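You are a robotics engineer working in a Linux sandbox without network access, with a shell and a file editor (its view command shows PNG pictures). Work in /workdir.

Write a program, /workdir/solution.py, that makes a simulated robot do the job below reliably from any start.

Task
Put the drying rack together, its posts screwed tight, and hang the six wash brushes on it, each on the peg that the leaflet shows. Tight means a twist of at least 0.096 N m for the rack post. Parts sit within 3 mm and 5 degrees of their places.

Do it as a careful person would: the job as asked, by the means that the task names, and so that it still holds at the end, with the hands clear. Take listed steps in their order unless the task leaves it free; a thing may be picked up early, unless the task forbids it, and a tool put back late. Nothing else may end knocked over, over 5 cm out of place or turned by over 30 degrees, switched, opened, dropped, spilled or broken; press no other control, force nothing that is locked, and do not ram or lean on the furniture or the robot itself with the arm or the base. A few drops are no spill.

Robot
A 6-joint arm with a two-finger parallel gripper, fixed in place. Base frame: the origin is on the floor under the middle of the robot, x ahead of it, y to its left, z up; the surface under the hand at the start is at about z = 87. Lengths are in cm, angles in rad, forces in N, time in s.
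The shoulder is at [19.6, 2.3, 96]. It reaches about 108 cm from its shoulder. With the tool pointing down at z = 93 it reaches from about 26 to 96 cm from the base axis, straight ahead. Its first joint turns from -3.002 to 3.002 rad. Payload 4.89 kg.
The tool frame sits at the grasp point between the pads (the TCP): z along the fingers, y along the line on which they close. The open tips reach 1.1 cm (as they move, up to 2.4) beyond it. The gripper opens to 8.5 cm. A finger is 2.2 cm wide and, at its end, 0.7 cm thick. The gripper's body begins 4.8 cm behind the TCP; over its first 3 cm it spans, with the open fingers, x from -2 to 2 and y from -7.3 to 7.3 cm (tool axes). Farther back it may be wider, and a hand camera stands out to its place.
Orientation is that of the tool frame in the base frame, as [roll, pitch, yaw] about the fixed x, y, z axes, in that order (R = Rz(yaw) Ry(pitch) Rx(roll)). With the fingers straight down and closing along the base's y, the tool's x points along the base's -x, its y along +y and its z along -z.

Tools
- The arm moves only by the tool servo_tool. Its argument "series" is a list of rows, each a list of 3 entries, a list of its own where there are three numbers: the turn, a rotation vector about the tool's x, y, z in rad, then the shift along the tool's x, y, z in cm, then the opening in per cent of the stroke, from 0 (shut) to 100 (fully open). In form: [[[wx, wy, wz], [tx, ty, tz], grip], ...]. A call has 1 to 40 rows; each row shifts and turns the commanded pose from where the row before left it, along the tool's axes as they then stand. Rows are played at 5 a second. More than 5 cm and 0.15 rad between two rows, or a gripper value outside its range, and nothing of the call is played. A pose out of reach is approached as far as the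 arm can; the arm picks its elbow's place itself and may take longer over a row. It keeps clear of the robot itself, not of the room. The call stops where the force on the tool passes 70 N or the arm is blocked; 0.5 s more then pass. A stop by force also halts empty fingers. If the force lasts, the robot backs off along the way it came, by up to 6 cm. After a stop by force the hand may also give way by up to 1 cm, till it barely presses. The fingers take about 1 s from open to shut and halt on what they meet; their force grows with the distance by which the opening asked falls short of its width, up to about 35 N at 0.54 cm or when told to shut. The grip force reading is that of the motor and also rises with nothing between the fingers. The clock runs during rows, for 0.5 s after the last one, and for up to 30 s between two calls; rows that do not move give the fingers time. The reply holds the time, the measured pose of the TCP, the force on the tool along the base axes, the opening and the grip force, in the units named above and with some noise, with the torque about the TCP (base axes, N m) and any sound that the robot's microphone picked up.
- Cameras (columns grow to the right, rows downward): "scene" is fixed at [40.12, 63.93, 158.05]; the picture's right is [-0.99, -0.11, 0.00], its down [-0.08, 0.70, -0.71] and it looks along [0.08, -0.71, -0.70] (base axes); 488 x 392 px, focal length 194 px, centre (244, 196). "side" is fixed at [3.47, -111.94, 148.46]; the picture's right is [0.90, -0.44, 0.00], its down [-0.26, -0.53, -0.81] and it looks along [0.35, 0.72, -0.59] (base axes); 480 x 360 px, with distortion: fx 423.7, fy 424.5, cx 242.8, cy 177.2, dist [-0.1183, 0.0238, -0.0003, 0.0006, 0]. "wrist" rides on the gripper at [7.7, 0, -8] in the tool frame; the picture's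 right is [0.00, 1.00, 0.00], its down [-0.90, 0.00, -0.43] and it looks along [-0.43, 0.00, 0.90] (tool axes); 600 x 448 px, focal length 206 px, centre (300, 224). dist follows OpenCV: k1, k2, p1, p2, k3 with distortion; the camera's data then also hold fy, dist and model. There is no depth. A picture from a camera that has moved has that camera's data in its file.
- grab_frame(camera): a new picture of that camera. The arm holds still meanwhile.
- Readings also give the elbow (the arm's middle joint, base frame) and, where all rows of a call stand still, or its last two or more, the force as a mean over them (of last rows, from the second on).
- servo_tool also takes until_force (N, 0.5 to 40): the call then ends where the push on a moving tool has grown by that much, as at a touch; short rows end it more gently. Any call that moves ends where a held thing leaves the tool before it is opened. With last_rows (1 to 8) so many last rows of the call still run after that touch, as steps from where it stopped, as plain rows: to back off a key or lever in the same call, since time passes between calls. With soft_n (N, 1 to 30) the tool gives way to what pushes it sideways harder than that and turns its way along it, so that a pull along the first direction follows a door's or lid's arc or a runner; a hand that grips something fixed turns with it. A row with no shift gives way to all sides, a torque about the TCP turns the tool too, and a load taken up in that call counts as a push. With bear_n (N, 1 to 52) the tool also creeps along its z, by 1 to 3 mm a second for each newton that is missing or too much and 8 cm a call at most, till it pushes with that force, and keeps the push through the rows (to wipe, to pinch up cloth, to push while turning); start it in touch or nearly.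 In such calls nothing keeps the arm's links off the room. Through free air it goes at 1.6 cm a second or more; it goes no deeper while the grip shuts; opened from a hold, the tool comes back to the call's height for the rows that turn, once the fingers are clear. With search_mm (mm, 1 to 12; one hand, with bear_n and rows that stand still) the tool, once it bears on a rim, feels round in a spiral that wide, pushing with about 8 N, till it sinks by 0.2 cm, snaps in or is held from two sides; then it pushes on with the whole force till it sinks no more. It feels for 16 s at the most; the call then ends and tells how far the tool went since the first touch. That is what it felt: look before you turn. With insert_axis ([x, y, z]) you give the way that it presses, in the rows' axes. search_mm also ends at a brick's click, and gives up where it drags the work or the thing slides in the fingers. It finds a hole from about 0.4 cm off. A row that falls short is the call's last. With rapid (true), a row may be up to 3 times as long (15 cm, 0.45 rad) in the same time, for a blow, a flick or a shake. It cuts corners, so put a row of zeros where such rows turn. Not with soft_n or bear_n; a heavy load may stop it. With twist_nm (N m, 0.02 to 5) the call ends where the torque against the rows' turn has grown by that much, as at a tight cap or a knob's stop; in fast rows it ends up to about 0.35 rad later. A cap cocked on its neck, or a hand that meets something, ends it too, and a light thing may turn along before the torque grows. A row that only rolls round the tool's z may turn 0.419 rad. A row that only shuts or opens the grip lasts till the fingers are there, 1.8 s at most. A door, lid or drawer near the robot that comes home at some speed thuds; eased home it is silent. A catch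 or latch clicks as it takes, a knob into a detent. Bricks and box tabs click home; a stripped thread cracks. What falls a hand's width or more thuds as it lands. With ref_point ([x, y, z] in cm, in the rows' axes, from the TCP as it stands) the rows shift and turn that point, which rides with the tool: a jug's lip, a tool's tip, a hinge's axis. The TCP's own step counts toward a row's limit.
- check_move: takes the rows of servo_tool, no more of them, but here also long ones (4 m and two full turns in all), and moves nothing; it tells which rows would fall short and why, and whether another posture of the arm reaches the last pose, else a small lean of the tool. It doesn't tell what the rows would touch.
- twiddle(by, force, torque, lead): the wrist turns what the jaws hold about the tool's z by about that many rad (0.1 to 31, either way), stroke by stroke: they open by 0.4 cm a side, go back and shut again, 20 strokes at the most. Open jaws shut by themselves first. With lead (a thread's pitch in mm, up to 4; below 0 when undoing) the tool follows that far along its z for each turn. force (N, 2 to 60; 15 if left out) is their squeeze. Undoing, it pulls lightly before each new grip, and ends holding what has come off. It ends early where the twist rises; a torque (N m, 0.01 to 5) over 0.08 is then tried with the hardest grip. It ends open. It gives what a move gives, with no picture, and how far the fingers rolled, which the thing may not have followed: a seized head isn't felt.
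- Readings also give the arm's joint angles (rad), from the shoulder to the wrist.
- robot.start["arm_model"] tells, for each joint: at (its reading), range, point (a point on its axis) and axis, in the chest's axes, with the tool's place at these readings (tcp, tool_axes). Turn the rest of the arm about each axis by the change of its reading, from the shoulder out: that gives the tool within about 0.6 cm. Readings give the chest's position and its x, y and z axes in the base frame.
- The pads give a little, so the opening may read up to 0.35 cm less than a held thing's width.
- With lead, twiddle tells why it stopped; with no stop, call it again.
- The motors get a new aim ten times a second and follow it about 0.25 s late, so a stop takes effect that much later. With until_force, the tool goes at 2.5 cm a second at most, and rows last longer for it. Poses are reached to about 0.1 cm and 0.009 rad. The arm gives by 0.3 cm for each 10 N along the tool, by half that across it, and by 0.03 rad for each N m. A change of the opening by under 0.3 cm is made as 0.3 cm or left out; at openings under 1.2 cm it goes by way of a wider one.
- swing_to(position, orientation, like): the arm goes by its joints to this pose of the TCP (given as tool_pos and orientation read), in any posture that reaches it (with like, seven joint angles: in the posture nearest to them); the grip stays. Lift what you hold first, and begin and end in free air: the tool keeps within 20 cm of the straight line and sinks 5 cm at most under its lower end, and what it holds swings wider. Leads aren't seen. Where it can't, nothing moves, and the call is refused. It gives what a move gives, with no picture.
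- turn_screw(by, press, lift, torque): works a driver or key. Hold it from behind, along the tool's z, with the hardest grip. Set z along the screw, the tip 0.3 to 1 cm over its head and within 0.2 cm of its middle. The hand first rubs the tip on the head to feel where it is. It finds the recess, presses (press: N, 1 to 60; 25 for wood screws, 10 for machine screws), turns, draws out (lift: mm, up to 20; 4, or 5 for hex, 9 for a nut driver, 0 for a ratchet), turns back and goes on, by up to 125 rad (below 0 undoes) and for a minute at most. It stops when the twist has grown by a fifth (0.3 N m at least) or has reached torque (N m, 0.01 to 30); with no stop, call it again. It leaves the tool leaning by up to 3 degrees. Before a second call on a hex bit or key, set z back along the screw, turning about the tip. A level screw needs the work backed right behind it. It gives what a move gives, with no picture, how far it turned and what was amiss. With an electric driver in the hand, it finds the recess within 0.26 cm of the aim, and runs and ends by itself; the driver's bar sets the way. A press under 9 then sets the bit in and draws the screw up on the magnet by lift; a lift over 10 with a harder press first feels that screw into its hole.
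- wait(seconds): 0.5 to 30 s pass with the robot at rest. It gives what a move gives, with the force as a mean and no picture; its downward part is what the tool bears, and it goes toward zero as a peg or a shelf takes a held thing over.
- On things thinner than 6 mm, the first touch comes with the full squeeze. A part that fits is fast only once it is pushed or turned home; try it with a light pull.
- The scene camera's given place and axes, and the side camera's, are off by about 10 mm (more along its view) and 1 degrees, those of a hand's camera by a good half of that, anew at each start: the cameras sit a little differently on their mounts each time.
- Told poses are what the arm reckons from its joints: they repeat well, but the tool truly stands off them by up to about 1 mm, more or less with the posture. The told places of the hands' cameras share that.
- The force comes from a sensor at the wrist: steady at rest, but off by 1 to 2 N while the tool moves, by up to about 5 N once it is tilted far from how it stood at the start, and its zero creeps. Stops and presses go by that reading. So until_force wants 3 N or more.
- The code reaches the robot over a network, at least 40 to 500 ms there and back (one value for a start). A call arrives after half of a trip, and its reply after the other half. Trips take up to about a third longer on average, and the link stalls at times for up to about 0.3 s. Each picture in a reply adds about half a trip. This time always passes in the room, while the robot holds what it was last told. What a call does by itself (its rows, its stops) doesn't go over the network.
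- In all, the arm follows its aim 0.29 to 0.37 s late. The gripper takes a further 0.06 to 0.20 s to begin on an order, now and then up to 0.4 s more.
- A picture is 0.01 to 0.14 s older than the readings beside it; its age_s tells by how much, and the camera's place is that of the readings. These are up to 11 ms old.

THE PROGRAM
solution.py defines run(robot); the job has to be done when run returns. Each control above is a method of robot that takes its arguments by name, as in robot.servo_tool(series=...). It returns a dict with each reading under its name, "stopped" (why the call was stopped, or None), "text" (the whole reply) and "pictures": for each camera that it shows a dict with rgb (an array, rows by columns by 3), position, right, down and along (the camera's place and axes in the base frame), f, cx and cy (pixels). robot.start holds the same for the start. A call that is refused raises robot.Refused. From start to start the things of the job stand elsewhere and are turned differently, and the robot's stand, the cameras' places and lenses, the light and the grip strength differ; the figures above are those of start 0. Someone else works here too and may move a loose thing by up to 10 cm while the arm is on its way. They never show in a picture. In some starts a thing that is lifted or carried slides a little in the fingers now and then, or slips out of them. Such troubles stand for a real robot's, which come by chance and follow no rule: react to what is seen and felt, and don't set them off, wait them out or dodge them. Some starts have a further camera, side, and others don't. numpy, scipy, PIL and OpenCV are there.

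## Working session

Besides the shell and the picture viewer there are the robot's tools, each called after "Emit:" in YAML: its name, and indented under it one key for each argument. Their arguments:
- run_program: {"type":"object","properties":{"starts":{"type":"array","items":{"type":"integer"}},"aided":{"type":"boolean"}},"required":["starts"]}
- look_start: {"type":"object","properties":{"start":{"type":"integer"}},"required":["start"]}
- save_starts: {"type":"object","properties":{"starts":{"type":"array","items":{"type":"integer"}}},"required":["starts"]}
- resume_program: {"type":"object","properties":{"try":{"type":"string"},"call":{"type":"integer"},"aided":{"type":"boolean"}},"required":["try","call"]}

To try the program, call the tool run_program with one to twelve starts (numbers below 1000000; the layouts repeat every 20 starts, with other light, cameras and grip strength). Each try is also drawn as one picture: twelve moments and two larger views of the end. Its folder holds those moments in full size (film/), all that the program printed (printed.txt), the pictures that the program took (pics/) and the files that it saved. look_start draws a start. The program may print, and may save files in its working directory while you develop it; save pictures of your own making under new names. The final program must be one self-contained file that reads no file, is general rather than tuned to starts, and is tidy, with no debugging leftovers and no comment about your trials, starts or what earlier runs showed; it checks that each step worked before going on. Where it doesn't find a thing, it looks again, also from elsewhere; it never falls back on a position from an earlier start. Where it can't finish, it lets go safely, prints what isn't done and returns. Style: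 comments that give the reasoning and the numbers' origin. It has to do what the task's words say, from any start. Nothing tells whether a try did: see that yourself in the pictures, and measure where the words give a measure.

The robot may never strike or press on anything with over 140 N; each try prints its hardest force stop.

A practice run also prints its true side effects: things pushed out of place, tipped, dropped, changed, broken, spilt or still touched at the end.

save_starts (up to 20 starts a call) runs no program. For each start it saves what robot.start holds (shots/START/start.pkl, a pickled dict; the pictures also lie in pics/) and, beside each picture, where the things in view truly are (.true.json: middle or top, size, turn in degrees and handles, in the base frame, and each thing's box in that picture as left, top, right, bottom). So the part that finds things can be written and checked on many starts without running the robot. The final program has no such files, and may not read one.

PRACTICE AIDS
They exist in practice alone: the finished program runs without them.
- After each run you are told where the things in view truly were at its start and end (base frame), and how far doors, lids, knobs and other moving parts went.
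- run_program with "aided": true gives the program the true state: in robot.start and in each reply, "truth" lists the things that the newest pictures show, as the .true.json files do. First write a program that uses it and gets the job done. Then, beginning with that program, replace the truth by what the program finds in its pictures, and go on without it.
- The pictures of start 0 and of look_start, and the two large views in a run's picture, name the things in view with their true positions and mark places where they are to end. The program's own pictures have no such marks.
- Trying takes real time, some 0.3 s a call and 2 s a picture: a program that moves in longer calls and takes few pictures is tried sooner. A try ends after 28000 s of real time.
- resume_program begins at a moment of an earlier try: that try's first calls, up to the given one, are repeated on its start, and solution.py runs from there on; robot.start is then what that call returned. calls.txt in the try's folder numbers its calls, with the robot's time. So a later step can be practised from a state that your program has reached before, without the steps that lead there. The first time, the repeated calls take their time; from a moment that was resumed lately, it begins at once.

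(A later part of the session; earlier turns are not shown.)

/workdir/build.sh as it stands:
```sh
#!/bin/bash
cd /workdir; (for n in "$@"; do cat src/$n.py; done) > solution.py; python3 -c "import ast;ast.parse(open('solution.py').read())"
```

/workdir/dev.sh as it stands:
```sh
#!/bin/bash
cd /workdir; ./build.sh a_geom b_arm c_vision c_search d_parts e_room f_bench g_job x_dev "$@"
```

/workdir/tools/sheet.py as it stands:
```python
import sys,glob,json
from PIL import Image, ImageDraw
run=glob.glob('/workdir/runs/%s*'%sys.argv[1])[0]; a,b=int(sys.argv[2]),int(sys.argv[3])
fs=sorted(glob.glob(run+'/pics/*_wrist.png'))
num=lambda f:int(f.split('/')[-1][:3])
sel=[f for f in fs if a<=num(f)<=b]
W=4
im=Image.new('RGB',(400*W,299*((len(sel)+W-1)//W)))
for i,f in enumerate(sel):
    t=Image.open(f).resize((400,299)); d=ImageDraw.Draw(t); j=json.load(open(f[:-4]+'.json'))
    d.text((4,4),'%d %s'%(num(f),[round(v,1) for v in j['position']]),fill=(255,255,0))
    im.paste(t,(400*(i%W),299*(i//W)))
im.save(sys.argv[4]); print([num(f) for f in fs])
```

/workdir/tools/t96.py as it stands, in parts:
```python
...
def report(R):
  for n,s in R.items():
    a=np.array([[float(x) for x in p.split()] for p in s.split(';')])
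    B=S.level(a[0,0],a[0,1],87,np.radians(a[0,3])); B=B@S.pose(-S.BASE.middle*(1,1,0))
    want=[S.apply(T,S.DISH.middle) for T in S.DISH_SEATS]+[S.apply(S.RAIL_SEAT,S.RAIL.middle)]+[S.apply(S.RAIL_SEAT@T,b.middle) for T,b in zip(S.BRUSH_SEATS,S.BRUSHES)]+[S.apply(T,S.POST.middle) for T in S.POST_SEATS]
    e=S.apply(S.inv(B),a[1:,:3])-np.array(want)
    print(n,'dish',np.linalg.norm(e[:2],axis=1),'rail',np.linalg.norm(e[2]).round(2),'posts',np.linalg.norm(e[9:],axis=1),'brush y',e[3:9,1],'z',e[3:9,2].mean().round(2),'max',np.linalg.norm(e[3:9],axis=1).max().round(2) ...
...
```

View /workdir/my/b372.png

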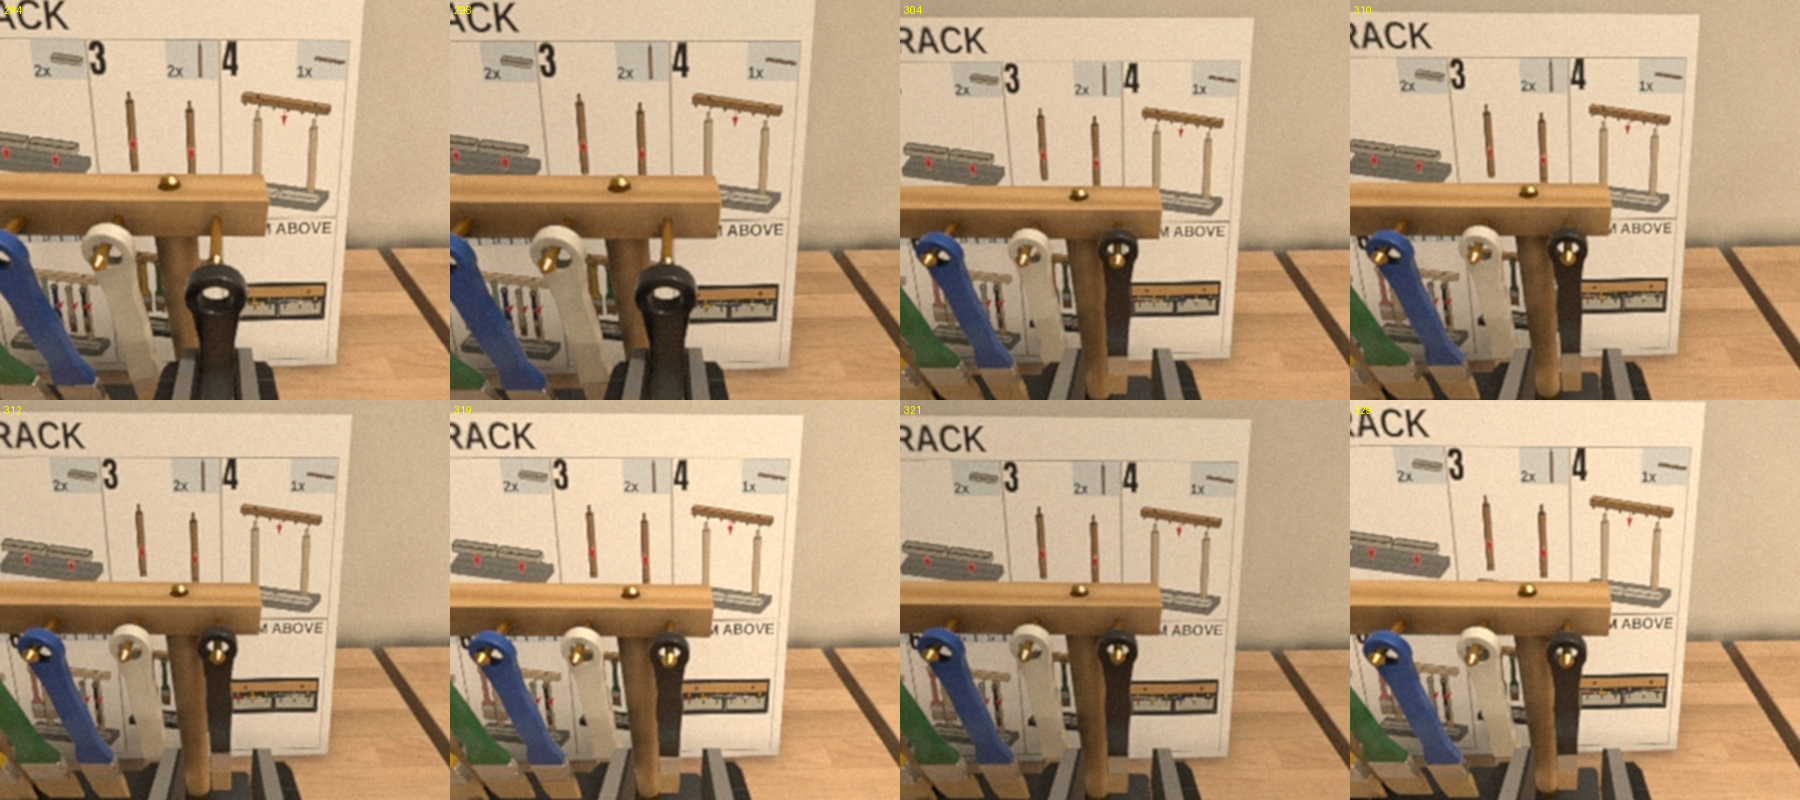

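```bash
cd /workdir && ./dev.sh && md5sum solution.py
```

```text
64cdcd99b7919e0dccba2127cb463cbd  solution.py
```

Emit:
run_program:
  starts: [372]
  aided: true

```text
start 372: the program ran to its end; ended at 785 s after 256 calls; force stops 0; side effects: none; picture: runs/062_start372/film.png
truly, at the start (base frame, cm): drying rack base middle [38.0, -68.4, 88.6], turned -137.0 degrees; drip dish middle [36.2, -53.5, 87.8], turned 28.0 degrees; drip dish middle [24.1, -65.8, 87.8], turned -129.0 degrees; peg rail middle [24.3, -48.7, 87.8], turned 56.0 degrees; red wash brush middle [46.8, -35.9, 88.5], turned -127.0 degrees; yellow wash brush middle [54.4, -26.2, 88.5], turned -127.0 degrees; green wash brush middle [42.2, -42.7, 88.5], turned -127.0 degrees; blue wash brush middle [52.2, -29.7, 88.5], turned -127.0 degrees; white wash brush middle [45.0, -39.7, 88.5], turned -127.0 degrees; black wash brush middle [50.1, -33.3, 88.5], turned -127.0 degrees; rack post middle [56.7, -46.0, 97.6], turned -109.0 degrees; rack post middle [54.6, -52.0, 97.6], turned -109.0 degrees; brush rest middle [49.0, -35.0, 87.6], turned -127.0 degrees; lid middle [69.3, -53.7, 103.7], turned 135.0 degrees; post holder middle [55.6, -49.0, 88.1], turned -109.0 degrees; glass storage jar middle [69.3, -53.7, 95.2], turned 135.0 degrees
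truly, at the end (base frame, cm): drying rack base middle [38.0, -68.4, 88.6], turned -137.0 degrees; drip dish middle [41.0, -63.2, 89.1], turned 43.0 degrees; drip dish middle [32.6, -71.1, 89.1], turned -137.0 degrees; peg rail middle [38.6, -69.0, 106.6], turned -137.0 degrees; red wash brush middle [44.6, -61.5, 99.6], turned -136.0 degrees; yellow wash brush middle [41.9, -64.3, 99.8], turned -137.0 degrees; green wash brush middle [39.1, -66.8, 100.0], turned -137.0 degrees; blue wash brush middle [36.2, -69.3, 100.3], turned -137.0 degrees; white wash brush middle [33.6, -72.0, 100.4], turned -137.0 degrees; black wash brush middle [30.7, -74.5, 100.6], turned -136.0 degrees; rack post middle [45.2, -65.0, 98.4], turned 31.0 degrees; rack post middle [34.1, -75.4, 98.4], turned 32.0 degrees; drying rack leaflet middle [50.0, -80.4, 100.3], turned -135.0 degrees; post holder middle [55.6, -49.0, 88.1], turned -109.0 degrees; dropper middle [15.6, -76.4, 87.7], turned 155.0 degrees; lid middle [69.3, -53.7, 103.7], turned 135.0 degrees
truly, parts that move: art cupboard drawer slides from 0 (shut) to 445 (open) mm: 0 at the start, 0 to 0 on the way, 0 at the end
19  0.018  0.015] mid [ 36.334 -69.776 100.036]
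      fit white brush v[76] s0.61 l0.83 n183 step [ 0.141 -0.009  0.218 -0.002 -0.02  -0.003] mid [ 33.421 -71.878 100.613]
      fit white brush v[77] s0.65 l0.66 n268 step [ 0.047  0.113 -0.028  0.024 -0.006 -0.001] mid [ 33.614 -71.927 100.518]
      fit black brush v[76] s0.73 l0.39 n178 step [-0.31  -0.023 -0.437  0.006  0.009  0.006] mid [ 30.941 -74.884 100.361]
      fit black brush v[77] s0.62 l0.28 n237 step [-0.112 -0.351 -0.309  0.024  0.006  0.006] mid [ 30.623 -75.028 100.559]
The rack is built, and the brushes hang on it.
                                                                                                                                                                                                                                                                                                                                                                                                                                                                                                                                                                                                                                                                                                                                                                                                                                                                                                                                                                                                                                                                                                                                                                                                                                                                                                                                                                                                                                                                                                                                                                                                                                                                                                                                                                                                                                                                                                                                 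                                           

cpu 76
```

```bash
cd /workdir && cp my/final_061.py solution.py; grep -n "== black brush" -A200 runs/062_start372/printed.txt | grep -E "==|fit (black|white|blue|green|yellow|red)" | tail -42 | head -28 | cut -c1-170; ls tools | tr '\n' ' '
```

```text
759-      fit black brush v[68] s0.62 l0.54 n142 step [ 0.22  -0.    -0.047 -0.     0.007  0.001] mid [ 29.216 -72.98  100.8  ]
760-      fit black brush v[68] s0.54 l0.58 n143 step [ 0.066 -0.002 -0.368 -0.002  0.007 -0.003] mid [ 29.455 -73.201 100.155]
761-      fit black brush v[68] s0.42 l0.57 n134 step [-0.044 -0.062 -0.027 -0.003 -0.01  -0.005] mid [ 29.255 -73.059  99.538]
762-      fit black brush v[68] s0.50 l0.62 n123 step [ 0.013  0.032 -0.033  0.005  0.013  0.01 ] mid [ 29.175 -72.961  99.091]
763-      fit black brush v[68] s0.49 l0.59 n116 step [ 0.08  -0.043 -0.041 -0.001 -0.004 -0.002] mid [ 29.241 -73.042  98.661]
764-      fit black brush v[68] s0.44 l0.61 n114 step [-0.102 -0.016 -0.108 -0.001 -0.004  0.   ] mid [ 29.299 -73.085  97.981]
765-      fit black brush v[68] s0.64 l0.55 n142 step [-0.05  -0.001 -0.097 -0.002  0.01   0.001] mid [ 29.244 -73.008 100.731]
766-      fit black brush v[68] s0.63 l0.54 n142 step [-0.001 -0.002 -0.06  -0.002  0.008  0.001] mid [ 29.225 -72.99  100.778]
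767-      fit black brush v[68] s0.63 l0.54 n142 step [-0.021 -0.001 -0.08  -0.002  0.01   0.001] mid [ 29.232 -72.997 100.759]
784-      fit black brush v[69] s0.60 l0.49 n187 step [-0.051 -0.011  0.002 -0.044  0.012  0.014] mid [ 30.598 -74.542 100.628]
785-      fit black brush v[69] s0.68 l0.47 n178 step [-0.138  0.003 -0.054 -0.062  0.012  0.016] mid [ 30.635 -74.583 100.542]
786:== black brush #240 cpu 72
791-      fit black brush v[70] s0.65 l0.50 n202 step [-0.06  -0.004  0.05  -0.018  0.006  0.013] mid [ 30.623 -74.516 100.623]
792-      fit black brush v[70] s0.63 l0.45 n181 step [-0.119 -0.005 -0.041 -0.078 -0.038  0.011] mid [ 30.856 -74.765 100.575]
793-== white brush #242 cpu 72
798-      fit white brush v[71] s0.71 l0.67 n194 step [ 0.052 -0.027  0.055  0.001  0.007 -0.003] mid [ 33.467 -71.89  100.521]
799-      fit white brush v[71] s0.71 l0.67 n194 step [ 0.087 -0.026  0.105 -0.002  0.005 -0.003] mid [ 33.443 -71.865 100.555]
800-== blue brush #244 cpu 73
805-      fit blue brush v[72] s0.71 l0.64 n204 step [-0.049  0.094 -0.036  0.006  0.019  0.023] mid [ 36.261 -69.363 100.22 ]
806-      fit blue brush v[72] s0.71 l0.64 n204 step [-0.081  0.097 -0.083  0.008  0.022  0.023] mid [ 36.285 -69.385 100.188]
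807-== green brush #246 cpu 73
812-      fit green brush v[73] s0.72 l0.58 n236 step [-0.055  0.042 -0.104 -0.037  0.018  0.007] mid [ 39.095 -66.847  99.989]
813-      fit green brush v[73] s0.72 l0.58 n229 step [-0.108  0.047 -0.19  -0.014  0.022  0.005] mid [ 39.145 -66.88   99.937]
814-== yellow brush #248 cpu 73
819-      fit yellow brush v[74] s0.71 l0.84 n272 step [-0.014  0.073 -0.038  0.01   0.014  0.013] mid [ 41.824 -64.198  99.853]
820-      fit yellow brush v[74] s0.71 l0.84 n272 step [-0.032  0.075 -0.066  0.01   0.015  0.014] mid [ 41.836 -64.213  99.836]
821-== red brush #250 cpu 74
826-      fit red brush v[75] s0.69 l0.75 n282 step [-0.026 -0.001  0.107  0.03   0.008 -0.005] mid [ 44.523 -61.459  99.683]
ba0.py ba1.py c.py cal.pkl crop.py data.py dev.py dry.py drysum.sh e70.py e71.py e72.py ed.py layouts.py log.py mkresume.py model.py montage0.py ortho.py sheet.py t1.py t10.py t11.py t12.py t13.py t13.txt t14.py t15.py t16.py t17.py t18.py t19.py t2.py t20.py t21.py t22.py t23.py t24.py t25.py t26.py t3.py t30.py t31.py t32.py t33.py t34.py t35.py t36.py t37.py t38.py t39.py t4.py t40.py t41.py t42.py t43.py t44.py t45.py t46.py t47.py t48.py t49.py t5.py t50.py t51.py t52.py t53.py t54.py t55.py t56.py t57.py t58.py t59.py t6.py t60.py t61.py t62.py t63.py t64.py t65.py t66.py t67.py t68.py t69.py t7.py t70.py t71.py t72.py t73.py t74.py t75.py t76.py t77.py t78.py t79.py t8.py t80.py t81.py t82.py t83.py t84.py t85.py t86.py t87.py t88.py t89.py t9.py t90.py t91.py t92.py t93.py t94.py t95.py t96.py t97.py t98.py t99.py tidy.sh v1.py v2.py v3.py v4.py z.py 
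```

```bash
cd /workdir && md5sum solution.py my/final_061.py
```

```text
2f8166a01ed3793459358a4f4d96618b  solution.py
2f8166a01ed3793459358a4f4d96618b  my/final_061.py
```

Emit:
run_program:
  starts: [377,378,379,380,381,382,383,384,399,403]

```text
start 377: the program ran to its end; ended at 826 s after 268 calls; force stops 0; side effects: none; picture: runs/063_start377/film.png
truly, at the start (base frame, cm): drying rack base middle [27.0, -67.8, 88.6], turned -144.0 degrees; drip dish middle [27.0, -51.7, 87.8], turned -129.0 degrees; drip dish middle [14.3, -63.9, 87.8], turned -136.0 degrees; peg rail middle [15.1, -50.1, 87.8], turned -140.0 degrees; red wash brush middle [38.8, -36.7, 88.5], turned -133.0 degrees; yellow wash brush middle [47.3, -27.8, 88.5], turned -133.0 degrees; green wash brush middle [33.5, -43.0, 88.5], turned -133.0 degrees; blue wash brush middle [44.8, -31.0, 88.5], turned -133.0 degrees; white wash brush middle [36.6, -40.2, 88.5], turned -133.0 degrees; black wash brush middle [42.3, -34.3, 88.5], turned -133.0 degrees; rack post middle [47.9, -46.6, 97.6], turned -122.0 degrees; rack post middle [44.5, -52.0, 97.6], turned -122.0 degrees; lid middle [62.2, -53.7, 103.7], turned 135.0 degrees; brush rest middle [41.1, -36.0, 87.6], turned -133.0 degrees; post holder middle [46.2, -49.3, 88.1], turned -122.0 degrees; glass storage jar middle [62.2, -53.7, 95.2], turned 135.0 degrees
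truly, at the end (base frame, cm): drying rack base middle [27.0, -67.8, 88.6], turned -144.0 degrees; drip dish middle [30.7, -63.1, 89.1], turned -144.0 degrees; drip dish middle [21.3, -69.8, 89.1], turned -144.0 degrees; peg rail middle [27.5, -68.6, 106.6], turned -144.0 degrees; red wash brush middle [34.4, -61.8, 99.6], turned -145.0 degrees; yellow wash brush middle [31.4, -64.1, 99.8], turned -144.0 degrees; green wash brush middle [28.4, -66.3, 100.0], turned -144.0 degrees; blue wash brush middle [25.3, -68.7, 100.2], turned -145.0 degrees; white wash brush middle [22.2, -70.8, 100.4], turned -144.0 degrees; black wash brush middle [19.0, -72.9, 100.6], turned -145.0 degrees; rack post middle [34.7, -65.4, 98.4], turned 13.0 degrees; rack post middle [22.3, -74.3, 98.4], turned 6.0 degrees; drying rack leaflet middle [43.7, -78.4, 100.3], turned -134.0 degrees; dropper middle [8.5, -76.4, 87.7], turned 155.0 degrees; post holder middle [46.1, -49.3, 88.1], turned -122.0 degrees; lid middle [62.2, -53.7, 103.7], turned 135.0 degrees
truly, parts that move: art cupboard drawer slides from 0 (shut) to 445 (open) mm: 0 at the start, 0 to 0 on the way, 0 at the end
left dish: the dish is not where it was
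The rack is built, and the brushes hang on it.

start 378: the program ran to its end; ended at 691 s after 253 calls; force stops 0; side effects: none; picture: runs/063_start378/film.png
truly, at the start (base frame, cm): drying rack base middle [48.4, -58.5, 88.6], turned -87.0 degrees; drip dish middle [39.2, -50.5, 87.8], turned -91.0 degrees; drip dish middle [37.4, -63.7, 87.8], turned -90.0 degrees; peg rail middle [27.1, -54.9, 87.8], turned -76.0 degrees; red wash brush middle [35.4, -30.1, 88.5], turned -92.0 degrees; yellow wash brush middle [36.0, -17.8, 88.5], turned -92.0 degrees; green wash brush middle [35.5, -38.3, 88.5], turned -92.0 degrees; blue wash brush middle [36.2, -21.9, 88.5], turned -92.0 degrees; white wash brush middle [36.0, -34.2, 88.5], turned -92.0 degrees; black wash brush middle [36.5, -26.0, 88.5], turned -92.0 degrees; rack post middle [50.6, -28.2, 97.6], turned -106.0 degrees; rack post middle [48.9, -34.3, 97.6], turned -106.0 degrees; lid middle [62.0, -24.0, 103.7], turned 180.0 degrees; glass storage jar middle [62.0, -24.0, 95.2], turned 180.0 degrees; post holder middle [49.7, -31.3, 88.1], turned -106.0 degrees; brush rest middle [36.6, -28.1, 87.6], turned -92.0 degrees
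truly, at the end (base frame, cm): drying rack base middle [48.4, -58.5, 88.6], turned -87.0 degrees; drip dish middle [46.4, -52.7, 89.1], turned -87.0 degrees; drip dish middle [47.0, -64.3, 89.1], turned -87.0 degrees; peg rail middle [49.3, -58.4, 106.6], turned -87.0 degrees; red wash brush middle [47.5, -49.0, 99.6], turned -87.0 degrees; yellow wash brush middle [47.7, -52.8, 99.8], turned -86.0 degrees; green wash brush middle [47.9, -56.6, 100.0], turned -87.0 degrees; blue wash brush middle [48.2, -60.3, 100.2], turned -87.0 degrees; white wash brush middle [48.4, -64.1, 100.4], turned -87.0 degrees; black wash brush middle [48.5, -68.1, 100.6], turned -87.0 degrees; rack post middle [50.5, -50.7, 98.4], turned 84.0 degrees; rack post middle [51.3, -65.9, 98.4], turned 85.0 degrees; drying rack leaflet middle [65.8, -57.1, 100.3], turned -90.0 degrees; dropper middle [40.0, -78.0, 87.7], turned -160.0 degrees; post holder middle [49.7, -31.3, 88.1], turned -106.0 degrees; brush rest middle [36.6, -28.1, 87.6], turned -92.0 degrees
truly, parts that move: art cupboard drawer slides from 0 (shut) to 445 (open) mm: 0 at the start, 0 to 0 on the way, 0 at the end
The rack is built, and the brushes hang on it.

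start 379: the program ran to its end; ended at 749 s after 272 calls; force stops 0; side effects: none; picture: runs/063_start379/film.png
truly, at the start (base frame, cm): drying rack base middle [50.1, -58.6, 88.6], turned 91.0 degrees; drip dish middle [37.6, -54.5, 87.8], turned -62.0 degrees; drip dish middle [36.0, -68.5, 87.8], turned -63.0 degrees; peg rail middle [26.5, -64.5, 87.8], turned -92.0 degrees; red wash brush middle [33.2, -36.8, 88.5], turned -84.0 degrees; yellow wash brush middle [32.1, -24.5, 88.5], turned -84.0 degrees; green wash brush middle [34.5, -44.9, 88.5], turned -84.0 degrees; blue wash brush middle [32.9, -28.5, 88.5], turned -84.0 degrees; white wash brush middle [34.5, -40.7, 88.5], turned -84.0 degrees; black wash brush middle [33.8, -32.6, 88.5], turned -84.0 degrees; rack post middle [48.3, -29.8, 97.6], turned -99.0 degrees; rack post middle [47.3, -36.1, 97.6], turned -99.0 degrees
truly, at the end (base frame, cm): drying rack base middle [49.4, -58.6, 88.6], turned -90.0 degrees; drip dish middle [47.7, -52.8, 89.1], turned -90.0 degrees; drip dish middle [47.8, -64.5, 89.1], turned -89.0 degrees; peg rail middle [50.3, -58.6, 106.6], turned -90.0 degrees; red wash brush middle [49.0, -49.1, 99.6], turned -90.0 degrees; yellow wash brush middle [49.0, -52.9, 99.8], turned -89.0 degrees; green wash brush middle [49.1, -56.7, 100.0], turned -90.0 degrees; blue wash brush middle [48.9, -60.6, 100.2], turned -90.0 degrees; white wash brush middle [49.2, -64.2, 100.4], turned -90.0 degrees; black wash brush middle [48.9, -68.1, 100.6], turned -90.0 degrees; rack post middle [51.9, -51.0, 98.4], turned 85.0 degrees; rack post middle [52.0, -66.2, 98.4], turned 87.0 degrees; drying rack leaflet middle [67.2, -61.5, 100.3], turned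 -90.0 degrees; lid middle [62.0, -29.0, 103.7], turned 180.0 degrees; brush rest middle [34.2, -34.6, 87.6], turned -84.0 degrees; post holder middle [47.8, -32.9, 88.1], turned -99.0 degrees
truly, parts that move: art cupboard drawer slides from 0 (shut) to 445 (open) mm: 0 at the start, 0 to 0 on the way, 0 at the end
The rack is built, and the brushes hang on it.

start 380: the program ran to its end; ended at 724 s after 268 calls; force stops 0; side effects: none; picture: runs/063_start380/film.png
truly, at the start (base frame, cm): drying rack base middle [46.4, -61.9, 88.6], turned -89.0 degrees; drip dish middle [36.7, -56.6, 87.8], turned -89.0 degrees; drip dish middle [36.4, -69.5, 87.8], turned -88.0 degrees; peg rail middle [27.7, -60.9, 87.8], turned -86.0 degrees; red wash brush middle [30.3, -35.8, 88.5], turned -87.0 degrees; yellow wash brush middle [29.9, -23.5, 88.5], turned -87.0 degrees; green wash brush middle [31.0, -44.0, 88.5], turned -87.0 degrees; blue wash brush middle [30.5, -27.6, 88.5], turned -87.0 degrees; white wash brush middle [31.3, -39.9, 88.5], turned -87.0 degrees; black wash brush middle [31.1, -31.7, 88.5], turned -87.0 degrees; rack post middle [47.8, -29.8, 97.6], turned -86.0 degrees; rack post middle [48.2, -36.2, 97.6], turned -86.0 degrees; brush rest middle [31.4, -33.7, 87.6], turned -87.0 degrees
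truly, at the end (base frame, cm): drying rack base middle [46.4, -61.9, 88.6], turned -89.0 degrees; drip dish middle [44.6, -56.2, 89.1], turned -89.0 degrees; drip dish middle [44.8, -67.8, 89.1], turned -89.0 degrees; peg rail middle [47.3, -61.9, 106.6], turned -89.0 degrees; red wash brush middle [45.8, -52.4, 99.6], turned -91.0 degrees; yellow wash brush middle [46.0, -56.1, 99.8], turned -89.0 degrees; green wash brush middle [46.0, -60.1, 100.0], turned -89.0 degrees; blue wash brush middle [46.1, -63.9, 100.2], turned -89.0 degrees; white wash brush middle [46.2, -67.6, 100.4], turned -89.0 degrees; black wash brush middle [46.1, -71.4, 100.6], turned -89.0 degrees; rack post middle [48.8, -54.3, 98.4], turned 95.0 degrees; rack post middle [49.0, -69.5, 98.4], turned 91.0 degrees; drying rack leaflet middle [64.0, -57.6, 100.3], turned -90.0 degrees; dropper middle [40.0, -83.0, 87.7], turned -160.0 degrees; brush rest middle [31.4, -33.7, 87.6], turned -87.0 degrees; post holder middle [48.0, -33.0, 88.1], turned -86.0 degrees
truly, parts that move: art cupboard drawer slides from 0 (shut) to 445 (open) mm: 0 at the start, 0 to 0 on the way, 0 at the end
blue brush: it slipped out of the fingers
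The rack is built, and the brushes hang on it.

start 381: the program ran to its end; ended at 713 s after 278 calls; force stops 0; side effects: none; picture: runs/063_start381/film.png
truly, at the start (base frame, cm): drying rack base middle [43.5, -54.7, 88.6], turned -89.0 degrees; drip dish middle [32.7, -51.1, 87.8], turned -77.0 degrees; drip dish middle [30.1, -66.0, 87.8], turned -98.0 degrees; peg rail middle [20.8, -55.7, 87.8], turned -94.0 degrees; red wash brush middle [26.5, -31.8, 88.5], turned -94.0 degrees; yellow wash brush middle [27.6, -19.6, 88.5], turned -94.0 degrees; green wash brush middle [26.3, -40.0, 88.5], turned -94.0 degrees; blue wash brush middle [27.7, -23.7, 88.5], turned -94.0 degrees; white wash brush middle [27.0, -36.0, 88.5], turned -94.0 degrees; black wash brush middle [27.8, -27.8, 88.5], turned -94.0 degrees; rack post middle [40.7, -25.4, 97.6], turned -73.0 degrees; rack post middle [42.6, -31.5, 97.6], turned -73.0 degrees; brush rest middle [27.8, -29.9, 87.6], turned -94.0 degrees
truly, at the end (base frame, cm): drying rack base middle [43.5, -54.6, 88.6], turned -88.0 degrees; drip dish middle [41.7, -48.9, 89.1], turned -88.0 degrees; drip dish middle [42.0, -60.5, 89.1], turned -89.0 degrees; peg rail middle [44.4, -54.6, 106.6], turned -88.0 degrees; red wash brush middle [43.0, -45.2, 99.6], turned -89.0 degrees; yellow wash brush middle [43.1, -49.0, 99.8], turned -89.0 degrees; green wash brush middle [43.2, -52.8, 100.0], turned -89.0 degrees; blue wash brush middle [43.3, -56.5, 100.2], turned -88.0 degrees; white wash brush middle [43.5, -60.5, 100.4], turned -89.0 degrees; black wash brush middle [43.3, -64.1, 100.6], turned -89.0 degrees; rack post middle [45.8, -47.0, 98.4], turned 115.0 degrees;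 rack post middle [46.2, -62.2, 98.4], turned 109.0 degrees; drying rack leaflet middle [60.9, -59.0, 100.3], turned -87.0 degrees; brush rest middle [27.8, -29.9, 87.6], turned -94.0 degrees; lid middle [57.0, -24.0, 103.7], turned -180.0 degrees; post holder middle [41.7, -28.4, 88.1], turned -73.0 degrees
truly, parts that move: art cupboard drawer slides from 0 (shut) to 445 (open) mm: 0 at the start, 0 to 0 on the way, 0 at the end
The rack is built, and the brushes hang on it.

start 382: the program ran to its end; ended at 707 s after 265 calls; force stops 0; side effects: none; picture: runs/063_start382/film.png
truly, at the start (base frame, cm): drying rack base middle [54.7, -66.8, 88.6], turned -96.0 degrees; drip dish middle [43.3, -60.8, 87.8], turned -103.0 degrees; drip dish middle [44.8, -73.8, 87.8], turned -92.0 degrees; peg rail middle [32.7, -66.9, 87.8], turned -89.0 degrees; red wash brush middle [36.2, -38.1, 88.5], turned -102.0 degrees; yellow wash brush middle [38.9, -26.1, 88.5], turned -102.0 degrees; green wash brush middle [34.9, -46.2, 88.5], turned -102.0 degrees; blue wash brush middle [38.5, -30.2, 88.5], turned -102.0 degrees; white wash brush middle [36.2, -42.2, 88.5], turned -102.0 degrees; black wash brush middle [38.1, -34.2, 88.5], turned -102.0 degrees; rack post middle [55.0, -39.7, 97.6], turned -117.0 degrees; rack post middle [52.1, -45.4, 97.6], turned -117.0 degrees
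truly, at the end (base frame, cm): drying rack base middle [47.5, -63.0, 88.6], turned -96.0 degrees; drip dish middle [46.4, -57.1, 89.1], turned -96.0 degrees; drip dish middle [45.1, -68.6, 89.1], turned -96.0 degrees; peg rail middle [48.4, -63.2, 106.6], turned -96.0 degrees; red wash brush middle [48.1, -53.6, 99.6], turned -96.0 degrees; yellow wash brush middle [47.7, -57.4, 99.8], turned -96.0 degrees; green wash brush middle [47.4, -61.2, 100.1], turned -96.0 degrees; blue wash brush middle [46.9, -64.9, 100.2], turned -96.0 degrees; white wash brush middle [46.6, -68.8, 100.4], turned -97.0 degrees; black wash brush middle [46.0, -72.4, 100.6], turned -96.0 degrees; rack post middle [50.8, -55.8, 98.4], turned 65.0 degrees; rack post middle [49.1, -70.9, 98.4], turned 65.0 degrees; post holder middle [53.6, -42.6, 88.1], turned -117.0 degrees; brush rest middle [37.8, -36.3, 87.6], turned -102.0 degrees; drying rack leaflet middle [72.2, -66.5, 100.3], turned -90.0 degrees; lid middle [67.0, -34.0, 103.7], turned 180.0 degrees
truly, parts that move: art cupboard drawer slides from 0 (shut) to 445 (open) mm: 0 at the start, 0 to 0 on the way, 0 at the end
The rack is built, and the brushes hang on it.

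start 383: the program ran to its end; ended at 795 s after 288 calls; force stops 0; side effects: none; picture: runs/063_start383/film.png
truly, at the start (base frame, cm): drying rack base middle [47.2, -70.2, 88.6], turned -99.0 degrees; drip dish middle [35.9, -57.8, 87.8], turned -96.0 degrees; drip dish middle [35.7, -74.0, 87.8], turned -83.0 degrees; peg rail middle [27.8, -73.6, 87.8], turned -89.0 degrees; red wash brush middle [32.6, -40.4, 88.5], turned -89.0 degrees; yellow wash brush middle [32.7, -28.1, 88.5], turned -89.0 degrees; green wash brush middle [33.1, -48.6, 88.5], turned -89.0 degrees; blue wash brush middle [33.1, -32.2, 88.5], turned -89.0 degrees; white wash brush middle [33.4, -44.5, 88.5], turned -89.0 degrees; black wash brush middle [33.6, -36.3, 88.5], turned -89.0 degrees; rack post middle [45.3, -34.4, 97.6], turned -86.0 degrees; rack post middle [45.7, -40.7, 97.6], turned -86.0 degrees; lid middle [62.0, -34.0, 103.7], turned 180.0 degrees; glass storage jar middle [62.0, -34.0, 95.2], turned 180.0 degrees; post holder middle [45.5, -37.5, 88.1], turned -86.0 degrees; brush rest middle [33.8, -38.3, 87.6], turned -89.0 degrees
truly, at the end (base frame, cm): drying rack base middle [44.8, -65.0, 88.6], turned -100.0 degrees; drip dish middle [44.1, -59.1, 89.1], turned -100.0 degrees; drip dish middle [42.1, -70.4, 89.1], turned -100.0 degrees; peg rail middle [45.7, -65.2, 106.6], turned -100.0 degrees; red wash brush middle [46.0, -55.6, 99.6], turned -100.0 degrees; yellow wash brush middle [45.3, -59.3, 99.8], turned -100.0 degrees; green wash brush middle [44.6, -63.1, 100.0], turned -100.0 degrees; blue wash brush middle [43.9, -66.8, 100.2], turned -100.0 degrees; white wash brush middle [43.4, -70.6, 100.4], turned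 -99.0 degrees; black wash brush middle [42.6, -74.2, 100.7], turned -100.0 degrees; rack post middle [48.6, -58.0, 98.4], turned 87.0 degrees; rack post middle [45.9, -72.9, 98.4], turned 88.0 degrees; drying rack leaflet middle [66.0, -67.0, 100.3], turned -92.0 degrees; brush rest middle [33.8, -38.3, 87.6], turned -89.0 degrees; post holder middle [45.5, -37.5, 88.1], turned -86.0 degrees; lid middle [62.0, -34.0, 103.7], turned 180.0 degrees
truly, parts that move: art cupboard drawer slides from 0 (shut) to 445 (open) mm: 0 at the start, 0 to 0 on the way, 0 at the end
The rack is built, and the brushes hang on it.

start 384: the program ran to its end; ended at 781 s after 255 calls; force stops 0; side effects: none; picture: runs/063_start384/film.png
truly, at the start (base frame, cm): drying rack base middle [47.4, -58.2, 88.6], turned -85.0 degrees; drip dish middle [37.1, -51.6, 87.8], turned -91.0 degrees; drip dish middle [36.5, -64.7, 87.8], turned -98.0 degrees; peg rail middle [26.8, -62.0, 87.8], turned -97.0 degrees; red wash brush middle [33.2, -29.7, 88.5], turned -80.0 degrees; yellow wash brush middle [31.3, -17.6, 88.5], turned -80.0 degrees; green wash brush middle [34.9, -37.7, 88.5], turned -80.0 degrees; blue wash brush middle [32.4, -21.5, 88.5], turned -80.0 degrees; white wash brush middle [34.6, -33.6, 88.5], turned -80.0 degrees; black wash brush middle [33.5, -25.5, 88.5], turned -80.0 degrees; rack post middle [50.1, -23.7, 97.6], turned -106.0 degrees; rack post middle [48.4, -29.9, 97.6], turned -106.0 degrees; brush rest middle [34.0, -27.5, 87.6], turned -80.0 degrees; dropper middle [40.0, -78.0, 87.7], turned -160.0 degrees; art cupboard drawer middle [42.7, -50.0, 73.9], slid to 0.0 (shut 0.0, open 44.5)
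truly, at the end (base frame, cm): drying rack base middle [47.4, -58.2, 88.6], turned -85.0 degrees; drip dish middle [45.2, -52.6, 89.1], turned -85.0 degrees; drip dish middle [46.3, -64.2, 89.1], turned -85.0 degrees; peg rail middle [48.3, -58.1, 106.6], turned -85.0 degrees; red wash brush middle [46.1, -48.8, 99.6], turned -85.0 degrees; yellow wash brush middle [46.4, -52.6, 99.8], turned -85.0 degrees; green wash brush middle [46.8, -56.3, 100.0], turned -85.0 degrees; blue wash brush middle [47.2, -60.1, 100.2], turned -85.0 degrees; white wash brush middle [47.7, -63.9, 100.4], turned -85.0 degrees; black wash brush middle [47.8, -67.7, 100.6], turned -85.0 degrees; rack post middle [49.2, -50.4, 98.4], turned 81.0 degrees; rack post middle [50.6, -65.5, 98.4], turned 80.0 degrees; drying rack leaflet middle [66.4, -57.1, 100.3], turned -92.0 degrees; dropper middle [40.0, -78.0, 87.7], turned -160.0 degrees; brush rest middle [34.0, -27.5, 87.6], turned -80.0 degrees; lid middle [62.0, -24.0, 103.7], turned -180.0 degrees
truly, parts that move: art cupboard drawer slides from 0 (shut) to 445 (open) mm: 0 at the start, 0 to 0 on the way, 0 at the end
The rack is built, and the brushes hang on it.

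start 399: the program ran to its end; ended at 831 s after 316 calls; force stops 0; side effects: none; picture: runs/063_start399/film.png
truly, at the start (base frame, cm): drying rack base middle [50.1, -58.6, 88.6], turned 91.0 degrees; drip dish middle [37.6, -54.5, 87.8], turned -62.0 degrees; drip dish middle [36.0, -68.5, 87.8], turned -63.0 degrees; peg rail middle [26.5, -64.5, 87.8], turned -92.0 degrees; red wash brush middle [33.2, -36.8, 88.5], turned -84.0 degrees; yellow wash brush middle [32.1, -24.5, 88.5], turned -84.0 degrees; green wash brush middle [34.5, -44.9, 88.5], turned -84.0 degrees; blue wash brush middle [32.9, -28.5, 88.5], turned -84.0 degrees; white wash brush middle [34.5, -40.7, 88.5], turned -84.0 degrees; black wash brush middle [33.8, -32.6, 88.5], turned -84.0 degrees; rack post middle [48.3, -29.8, 97.6], turned -99.0 degrees; rack post middle [47.3, -36.1, 97.6], turned -99.0 degrees; brush rest middle [34.2, -34.6, 87.6], turned -84.0 degrees
truly, at the end (base frame, cm): drying rack base middle [49.6, -58.5, 88.6], turned -89.0 degrees; drip dish middle [48.0, -64.4, 89.1], turned -89.0 degrees; drip dish middle [47.9, -52.7, 89.1], turned -89.0 degrees; peg rail middle [50.5, -58.5, 106.6], turned -89.0 degrees; red wash brush middle [49.3, -49.0, 99.6], turned -90.0 degrees; yellow wash brush middle [48.9, -52.8, 99.8], turned -88.0 degrees; green wash brush middle [48.9, -56.6, 100.0], turned -93.0 degrees; blue wash brush middle [49.3, -60.4, 100.3], turned -89.0 degrees; white wash brush middle [49.5, -64.3, 100.4], turned -87.0 degrees; black wash brush middle [49.5, -68.1, 100.7], turned -89.0 degrees; rack post middle [52.0, -50.9, 98.4], turned 85.0 degrees; rack post middle [52.2, -66.1, 98.4], turned 85.0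 degrees; drying rack leaflet middle [67.2, -61.5, 100.3], turned -90.0 degrees; lid middle [62.0, -29.0, 103.7], turned 180.0 degrees; brush rest middle [34.2, -34.6, 87.6], turned -84.0 degrees; post holder middle [47.8, -32.9, 88.1], turned -99.0 degrees
truly, parts that move: art cupboard drawer slides from 0 (shut) to 445 (open) mm: 0 at the start, 0 to 0 on the way, 0 at the end
white brush: the fingers can't get at the white brush as it lay
The rack is built, and the brushes hang on it.

start 403: the program ran to its end; ended at 770 s after 279 calls; force stops 0; side effects: none; picture: runs/063_start403/film.png
truly, at the start (base frame, cm): drying rack base middle [47.2, -70.2, 88.6], turned -99.0 degrees; drip dish middle [35.9, -57.8, 87.8], turned -96.0 degrees; drip dish middle [35.7, -74.0, 87.8], turned -83.0 degrees; peg rail middle [27.8, -73.6, 87.8], turned -89.0 degrees; red wash brush middle [32.6, -40.4, 88.5], turned -89.0 degrees; yellow wash brush middle [32.7, -28.1, 88.5], turned -89.0 degrees; green wash brush middle [33.1, -48.6, 88.5], turned -89.0 degrees; blue wash brush middle [33.1, -32.2, 88.5], turned -89.0 degrees; white wash brush middle [33.5, -44.5, 88.5], turned -89.0 degrees; black wash brush middle [33.6, -36.3, 88.5], turned -89.0 degrees; rack post middle [45.3, -34.3, 97.6], turned -86.0 degrees; rack post middle [45.7, -40.7, 97.6], turned -86.0 degrees; brush rest middle [33.8, -38.3, 87.6], turned -89.0 degrees; post holder middle [45.5, -37.5, 88.1], turned -86.0 degrees; lid middle [62.0, -34.0, 103.7], turned -180.0 degrees; glass storage jar middle [62.0, -34.0, 95.2], turned -180.0 degrees
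truly, at the end (base frame, cm): drying rack base middle [44.7, -64.8, 88.6], turned -99.0 degrees; drip dish middle [43.9, -58.8, 89.1], turned -99.0 degrees; drip dish middle [42.1, -70.2, 89.1], turned -99.0 degrees; peg rail middle [45.5, -64.9, 106.6], turned -99.0 degrees; red wash brush middle [45.7, -55.3, 99.6], turned -99.0 degrees; yellow wash brush middle [45.1, -59.0, 99.8], turned -99.0 degrees; green wash brush middle [44.5, -62.9, 100.0], turned -99.0 degrees; blue wash brush middle [44.0, -66.5, 100.2], turned -100.0 degrees; white wash brush middle [43.4, -70.3, 100.4], turned -99.0 degrees; black wash brush middle [42.6, -74.0, 100.6], turned -99.0 degrees; rack post middle [48.3, -57.7, 98.4], turned 93.0 degrees; rack post middle [45.9, -72.7, 98.4], turned 91.0 degrees; drying rack leaflet middle [66.0, -66.9, 100.3], turned -91.0 degrees; brush rest middle [33.8, -38.3, 87.6], turned -89.0 degrees; post holder middle [45.5, -37.5, 88.1], turned -86.0 degrees; lid middle [62.0, -34.0, 103.7], turned -180.0 degrees
truly, parts that move: art cupboard drawer slides from 0 (shut) to 445 (open) mm: 0 at the start, 0 to 0 on the way, 0 at the end
The rack is built, and the brushes hang on it.
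```

```bash
cd /workdir/tools && cat > t100.py <<'E'
from t96 import report
R={
377:"27.0 -67.8 88.6 -144;30.7 -63.1 89.1 -144;21.3 -69.8 89.1 -144;27.5 -68.6 106.6 -144;34.4 -61.8 99.6 -145;31.4 -64.1 99.8 -144;28.4 -66.3 100.0 -144;25.3 -68.7 100.2 -145;22.2 -70.8 100.4 -144;19.0 -72.9 100.6 -145;34.7 -65.4 98.4 0;22.3 -74.3 98.4 0",
378:"48.4 -58.5 88.6 -87;46.4 -52.7 89.1 -87;47.0 -64.3 89.1 -87;49.3 -58.4 106.6 -87;47.5 -49.0 99.6 -87;47.7 -52.8 99.8 -86;47.9 -56.6 100.0 -87;48.2 -60.3 100.2 -87;48.4 -64.1 100.4 -87;48.5 -68.1 100.6 -87;50.5 -50.7 98.4 0;51.3 -65.9 98.4 0",
379:"49.4 -58.6 88.6 -90;47.7 -52.8 89.1 -90;47.8 -64.5 89.1 -89;50.3 -58.6 106.6 -90;49.0 -49.1 99.6 -90;49.0 -52.9 99.8 -89;49.1 -56.7 100.0 -90;48.9 -60.6 100.2 -90;49.2 -64.2 100.4 -90;48.9 -68.1 100.6 -90;51.9 -51.0 98.4 0;52.0 -66.2 98.4 0",
380:"46.4 -61.9 88.6 -89;44.6 -56.2 89.1 -89;44.8 -67.8 89.1 -89;47.3 -61.9 106.6 -89;45.8 -52.4 99.6 -91;46.0 -56.1 99.8 -89;46.0 -60.1 100.0 -89;46.1 -63.9 100.2 -89;46.2 -67.6 100.4 -89;46.1 -71.4 100.6 -89;48.8 -54.3 98.4 0;49.0 -69.5 98.4 0",
381:"43.5 -54.6 88.6 -88;41.7 -48.9 89.1 -88;42.0 -60.5 89.1 -89;44.4 -54.6 106.6 -88;43.0 -45.2 99.6 -89;43.1 -49.0 99.8 -89;43.2 -52.8 100.0 -89;43.3 -56.5 100.2 -88;43.5 -60.5 100.4 -89;43.3 -64.1 100.6 -89;45.8 -47.0 98.4 0;46.2 -62.2 98.4 0",
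382:"47.5 -63.0 88.6 -96;46.4 -57.1 89.1 -96;45.1 -68.6 89.1 -96;48.4 -63.2 106.6 -96;48.1 -53.6 99.6 -96;47.7 -57.4 99.8 -96;47.4 -61.2 100.1 -96;46.9 -64.9 100.2 -96;46.6 -68.8 100.4 -97;46.0 -72.4 100.6 -96;50.8 -55.8 98.4 0;49.1 -70.9 98.4 0",
383:"44.8 -65.0 88.6 -100;44.1 -59.1 89.1 -100;42.1 -70.4 89.1 -100;45.7 -65.2 106.6 -100;46.0 -55.6 99.6 -100;45.3 -59.3 99.8 -100;44.6 -63.1 100.0 -100;43.9 -66.8 100.2 -100;43.4 -70.6 100.4 -99;42.6 -74.2 100.7 -100;48.6 -58.0 98.4 0;45.9 -72.9 98.4 0",
384:"47.4 -58.2 88.6 -85;45.2 -52.6 89.1 -85;46.3 -64.2 89.1 -85;48.3 -58.1 106.6 -85;46.1 -48.8 99.6 -85;46.4 -52.6 99.8 -85;46.8 -56.3 100.0 -85;47.2 -60.1 100.2 -85;47.7 -63.9 100.4 -85;47.8 -67.7 100.6 -85;49.2 -50.4 98.4 0;50.6 -65.5 98.4 0",
399:"49.6 -58.5 88.6 -89;47.9 -52.7 89.1 -89;48.0 -64.4 89.1 -89;50.5 -58.5 106.6 -89;49.3 -49.0 99.6 -90;48.9 -52.8 99.8 -88;48.9 -56.6 100.0 -93;49.3 -60.4 100.3 -89;49.5 -64.3 100.4 -87;49.5 -68.1 100.7 -89;52.0 -50.9 98.4 0;52.2 -66.1 98.4 0",
403:"44.7 -64.8 88.6 -99;43.9 -58.8 89.1 -99;42.1 -70.2 89.1 -99;45.5 -64.9 106.6 -99;45.7 -55.3 99.6 -99;45.1 -59.0 99.8 -99;44.5 -62.9 100.0 -99;44.0 -66.5 100.2 -100;43.4 -70.3 100.4 -99;42.6 -74.0 100.6 -99;48.3 -57.7 98.4 0;45.9 -72.7 98.4 0",
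}
report(R)
E
python3 t100.py; cd ..; python3 tools/sheet.py 063_start399 0 0 my/tmp.png | fold -w 200
```

```text
377 dish [0.1  0.06] rail 0.11 posts [0.19 0.1 ] brush y [-0.03  0.06  0.08  0.2   0.08 -0.11] z -0.37 max 0.42 yaw 1.0
378 dish [0.11 0.1 ] rail 0.08 posts [0.13 0.12] brush y [0.07 0.07 0.07 0.18 0.18 0.07] z -0.37 max 0.43 yaw 1.0
379 dish [0.05 0.15] rail 0.05 posts [0.1 0.2] brush y [ 0.07  0.07  0.17 -0.03  0.27 -0.03] z -0.37 max 0.47 yaw 1.0
380 dish [0.09 0.09] rail 0.05 posts [0.14 0.08] brush y [0.04 0.17 0.1  0.14 0.17 0.  ] z -0.37 max 0.42 yaw 2.0
381 dish [0.12 0.07] rail 0.06 posts [0.18 0.1 ] brush y [ 0.3   0.27  0.23  0.2   0.26 -0.06] z -0.37 max 0.5 yaw 1.0
382 dish [0.07 0.11] rail 0.12 posts [0.16 0.09] brush y [ 0.08  0.08  0.18  0.07  0.18 -0.04] z -0.35 max 0.44 yaw 1.0
383 dish [0.12 0.06] rail 0.08 posts [0.13 0.06] brush y [ 0.02 -0.03 -0.06 -0.1   0.06 -0.1 ] z -0.35 max 0.39 yaw 1.0
384 dish [0.06 0.13] rail 0.06 posts [0.07 0.16] brush y [-0.01 -0.04  0.04  0.11  0.27  0.04] z -0.37 max 0.46 yaw 0.0
399 dish [0.12 0.09] rail 0.05 posts [0.14 0.08] brush y [ 0.34 -0.13 -0.2   0.14  0.27  0.2 ] z -0.34 max 0.5 yaw 4.0
403 dish [0.06 0.08] rail 0.05 posts [0.05 0.03] brush y [-0.03 -0.04 -0.02  0.04  0.05 -0.16] z -0.37 max 0.41 yaw 1.0
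[0, 2, 5, 7, 10, 13, 16, 18, 21, 23, 26, 34, 36, 39, 43, 49, 52, 54, 57, 59, 62, 69, 73, 79, 81, 83, 89, 92, 94, 96, 99, 101, 104, 109, 112, 114, 122, 125, 131, 133, 136, 148, 150, 156, 158, 160, 162,
 176, 179, 184, 188, 190, 196, 201, 206, 208, 210, 216, 223, 225, 230, 232, 234, 241, 243, 248, 250, 252, 260, 267, 270, 275, 277, 279, 286, 289, 292, 294, 296, 298, 301, 306, 308, 311, 319, 321, 326,
 328, 330, 332, 340, 342, 344, 346, 348, 350, 352, 354, 356]
```

```bash
cd /workdir && python3 - <<'E'
from PIL import Image, ImageDraw
ns=[196,216,223,225,234,241,243,252,260,267,270,275,277,279,286,289,292,294,296,298]
W=5
im=Image.new('RGB',(W*400,4*299))
for i,n in enumerate(ns):
    t=Image.open('runs/063_start399/pics/%03d_wrist.png'%n).resize((400,299),Image.LANCZOS)
    ImageDraw.Draw(t).text((4,4),str(n),fill=(255,255,0)); im.paste(t,(400*(i%W),299*(i//W)))
im.save('my/b399.png')
E
```

```text
(no output)
```

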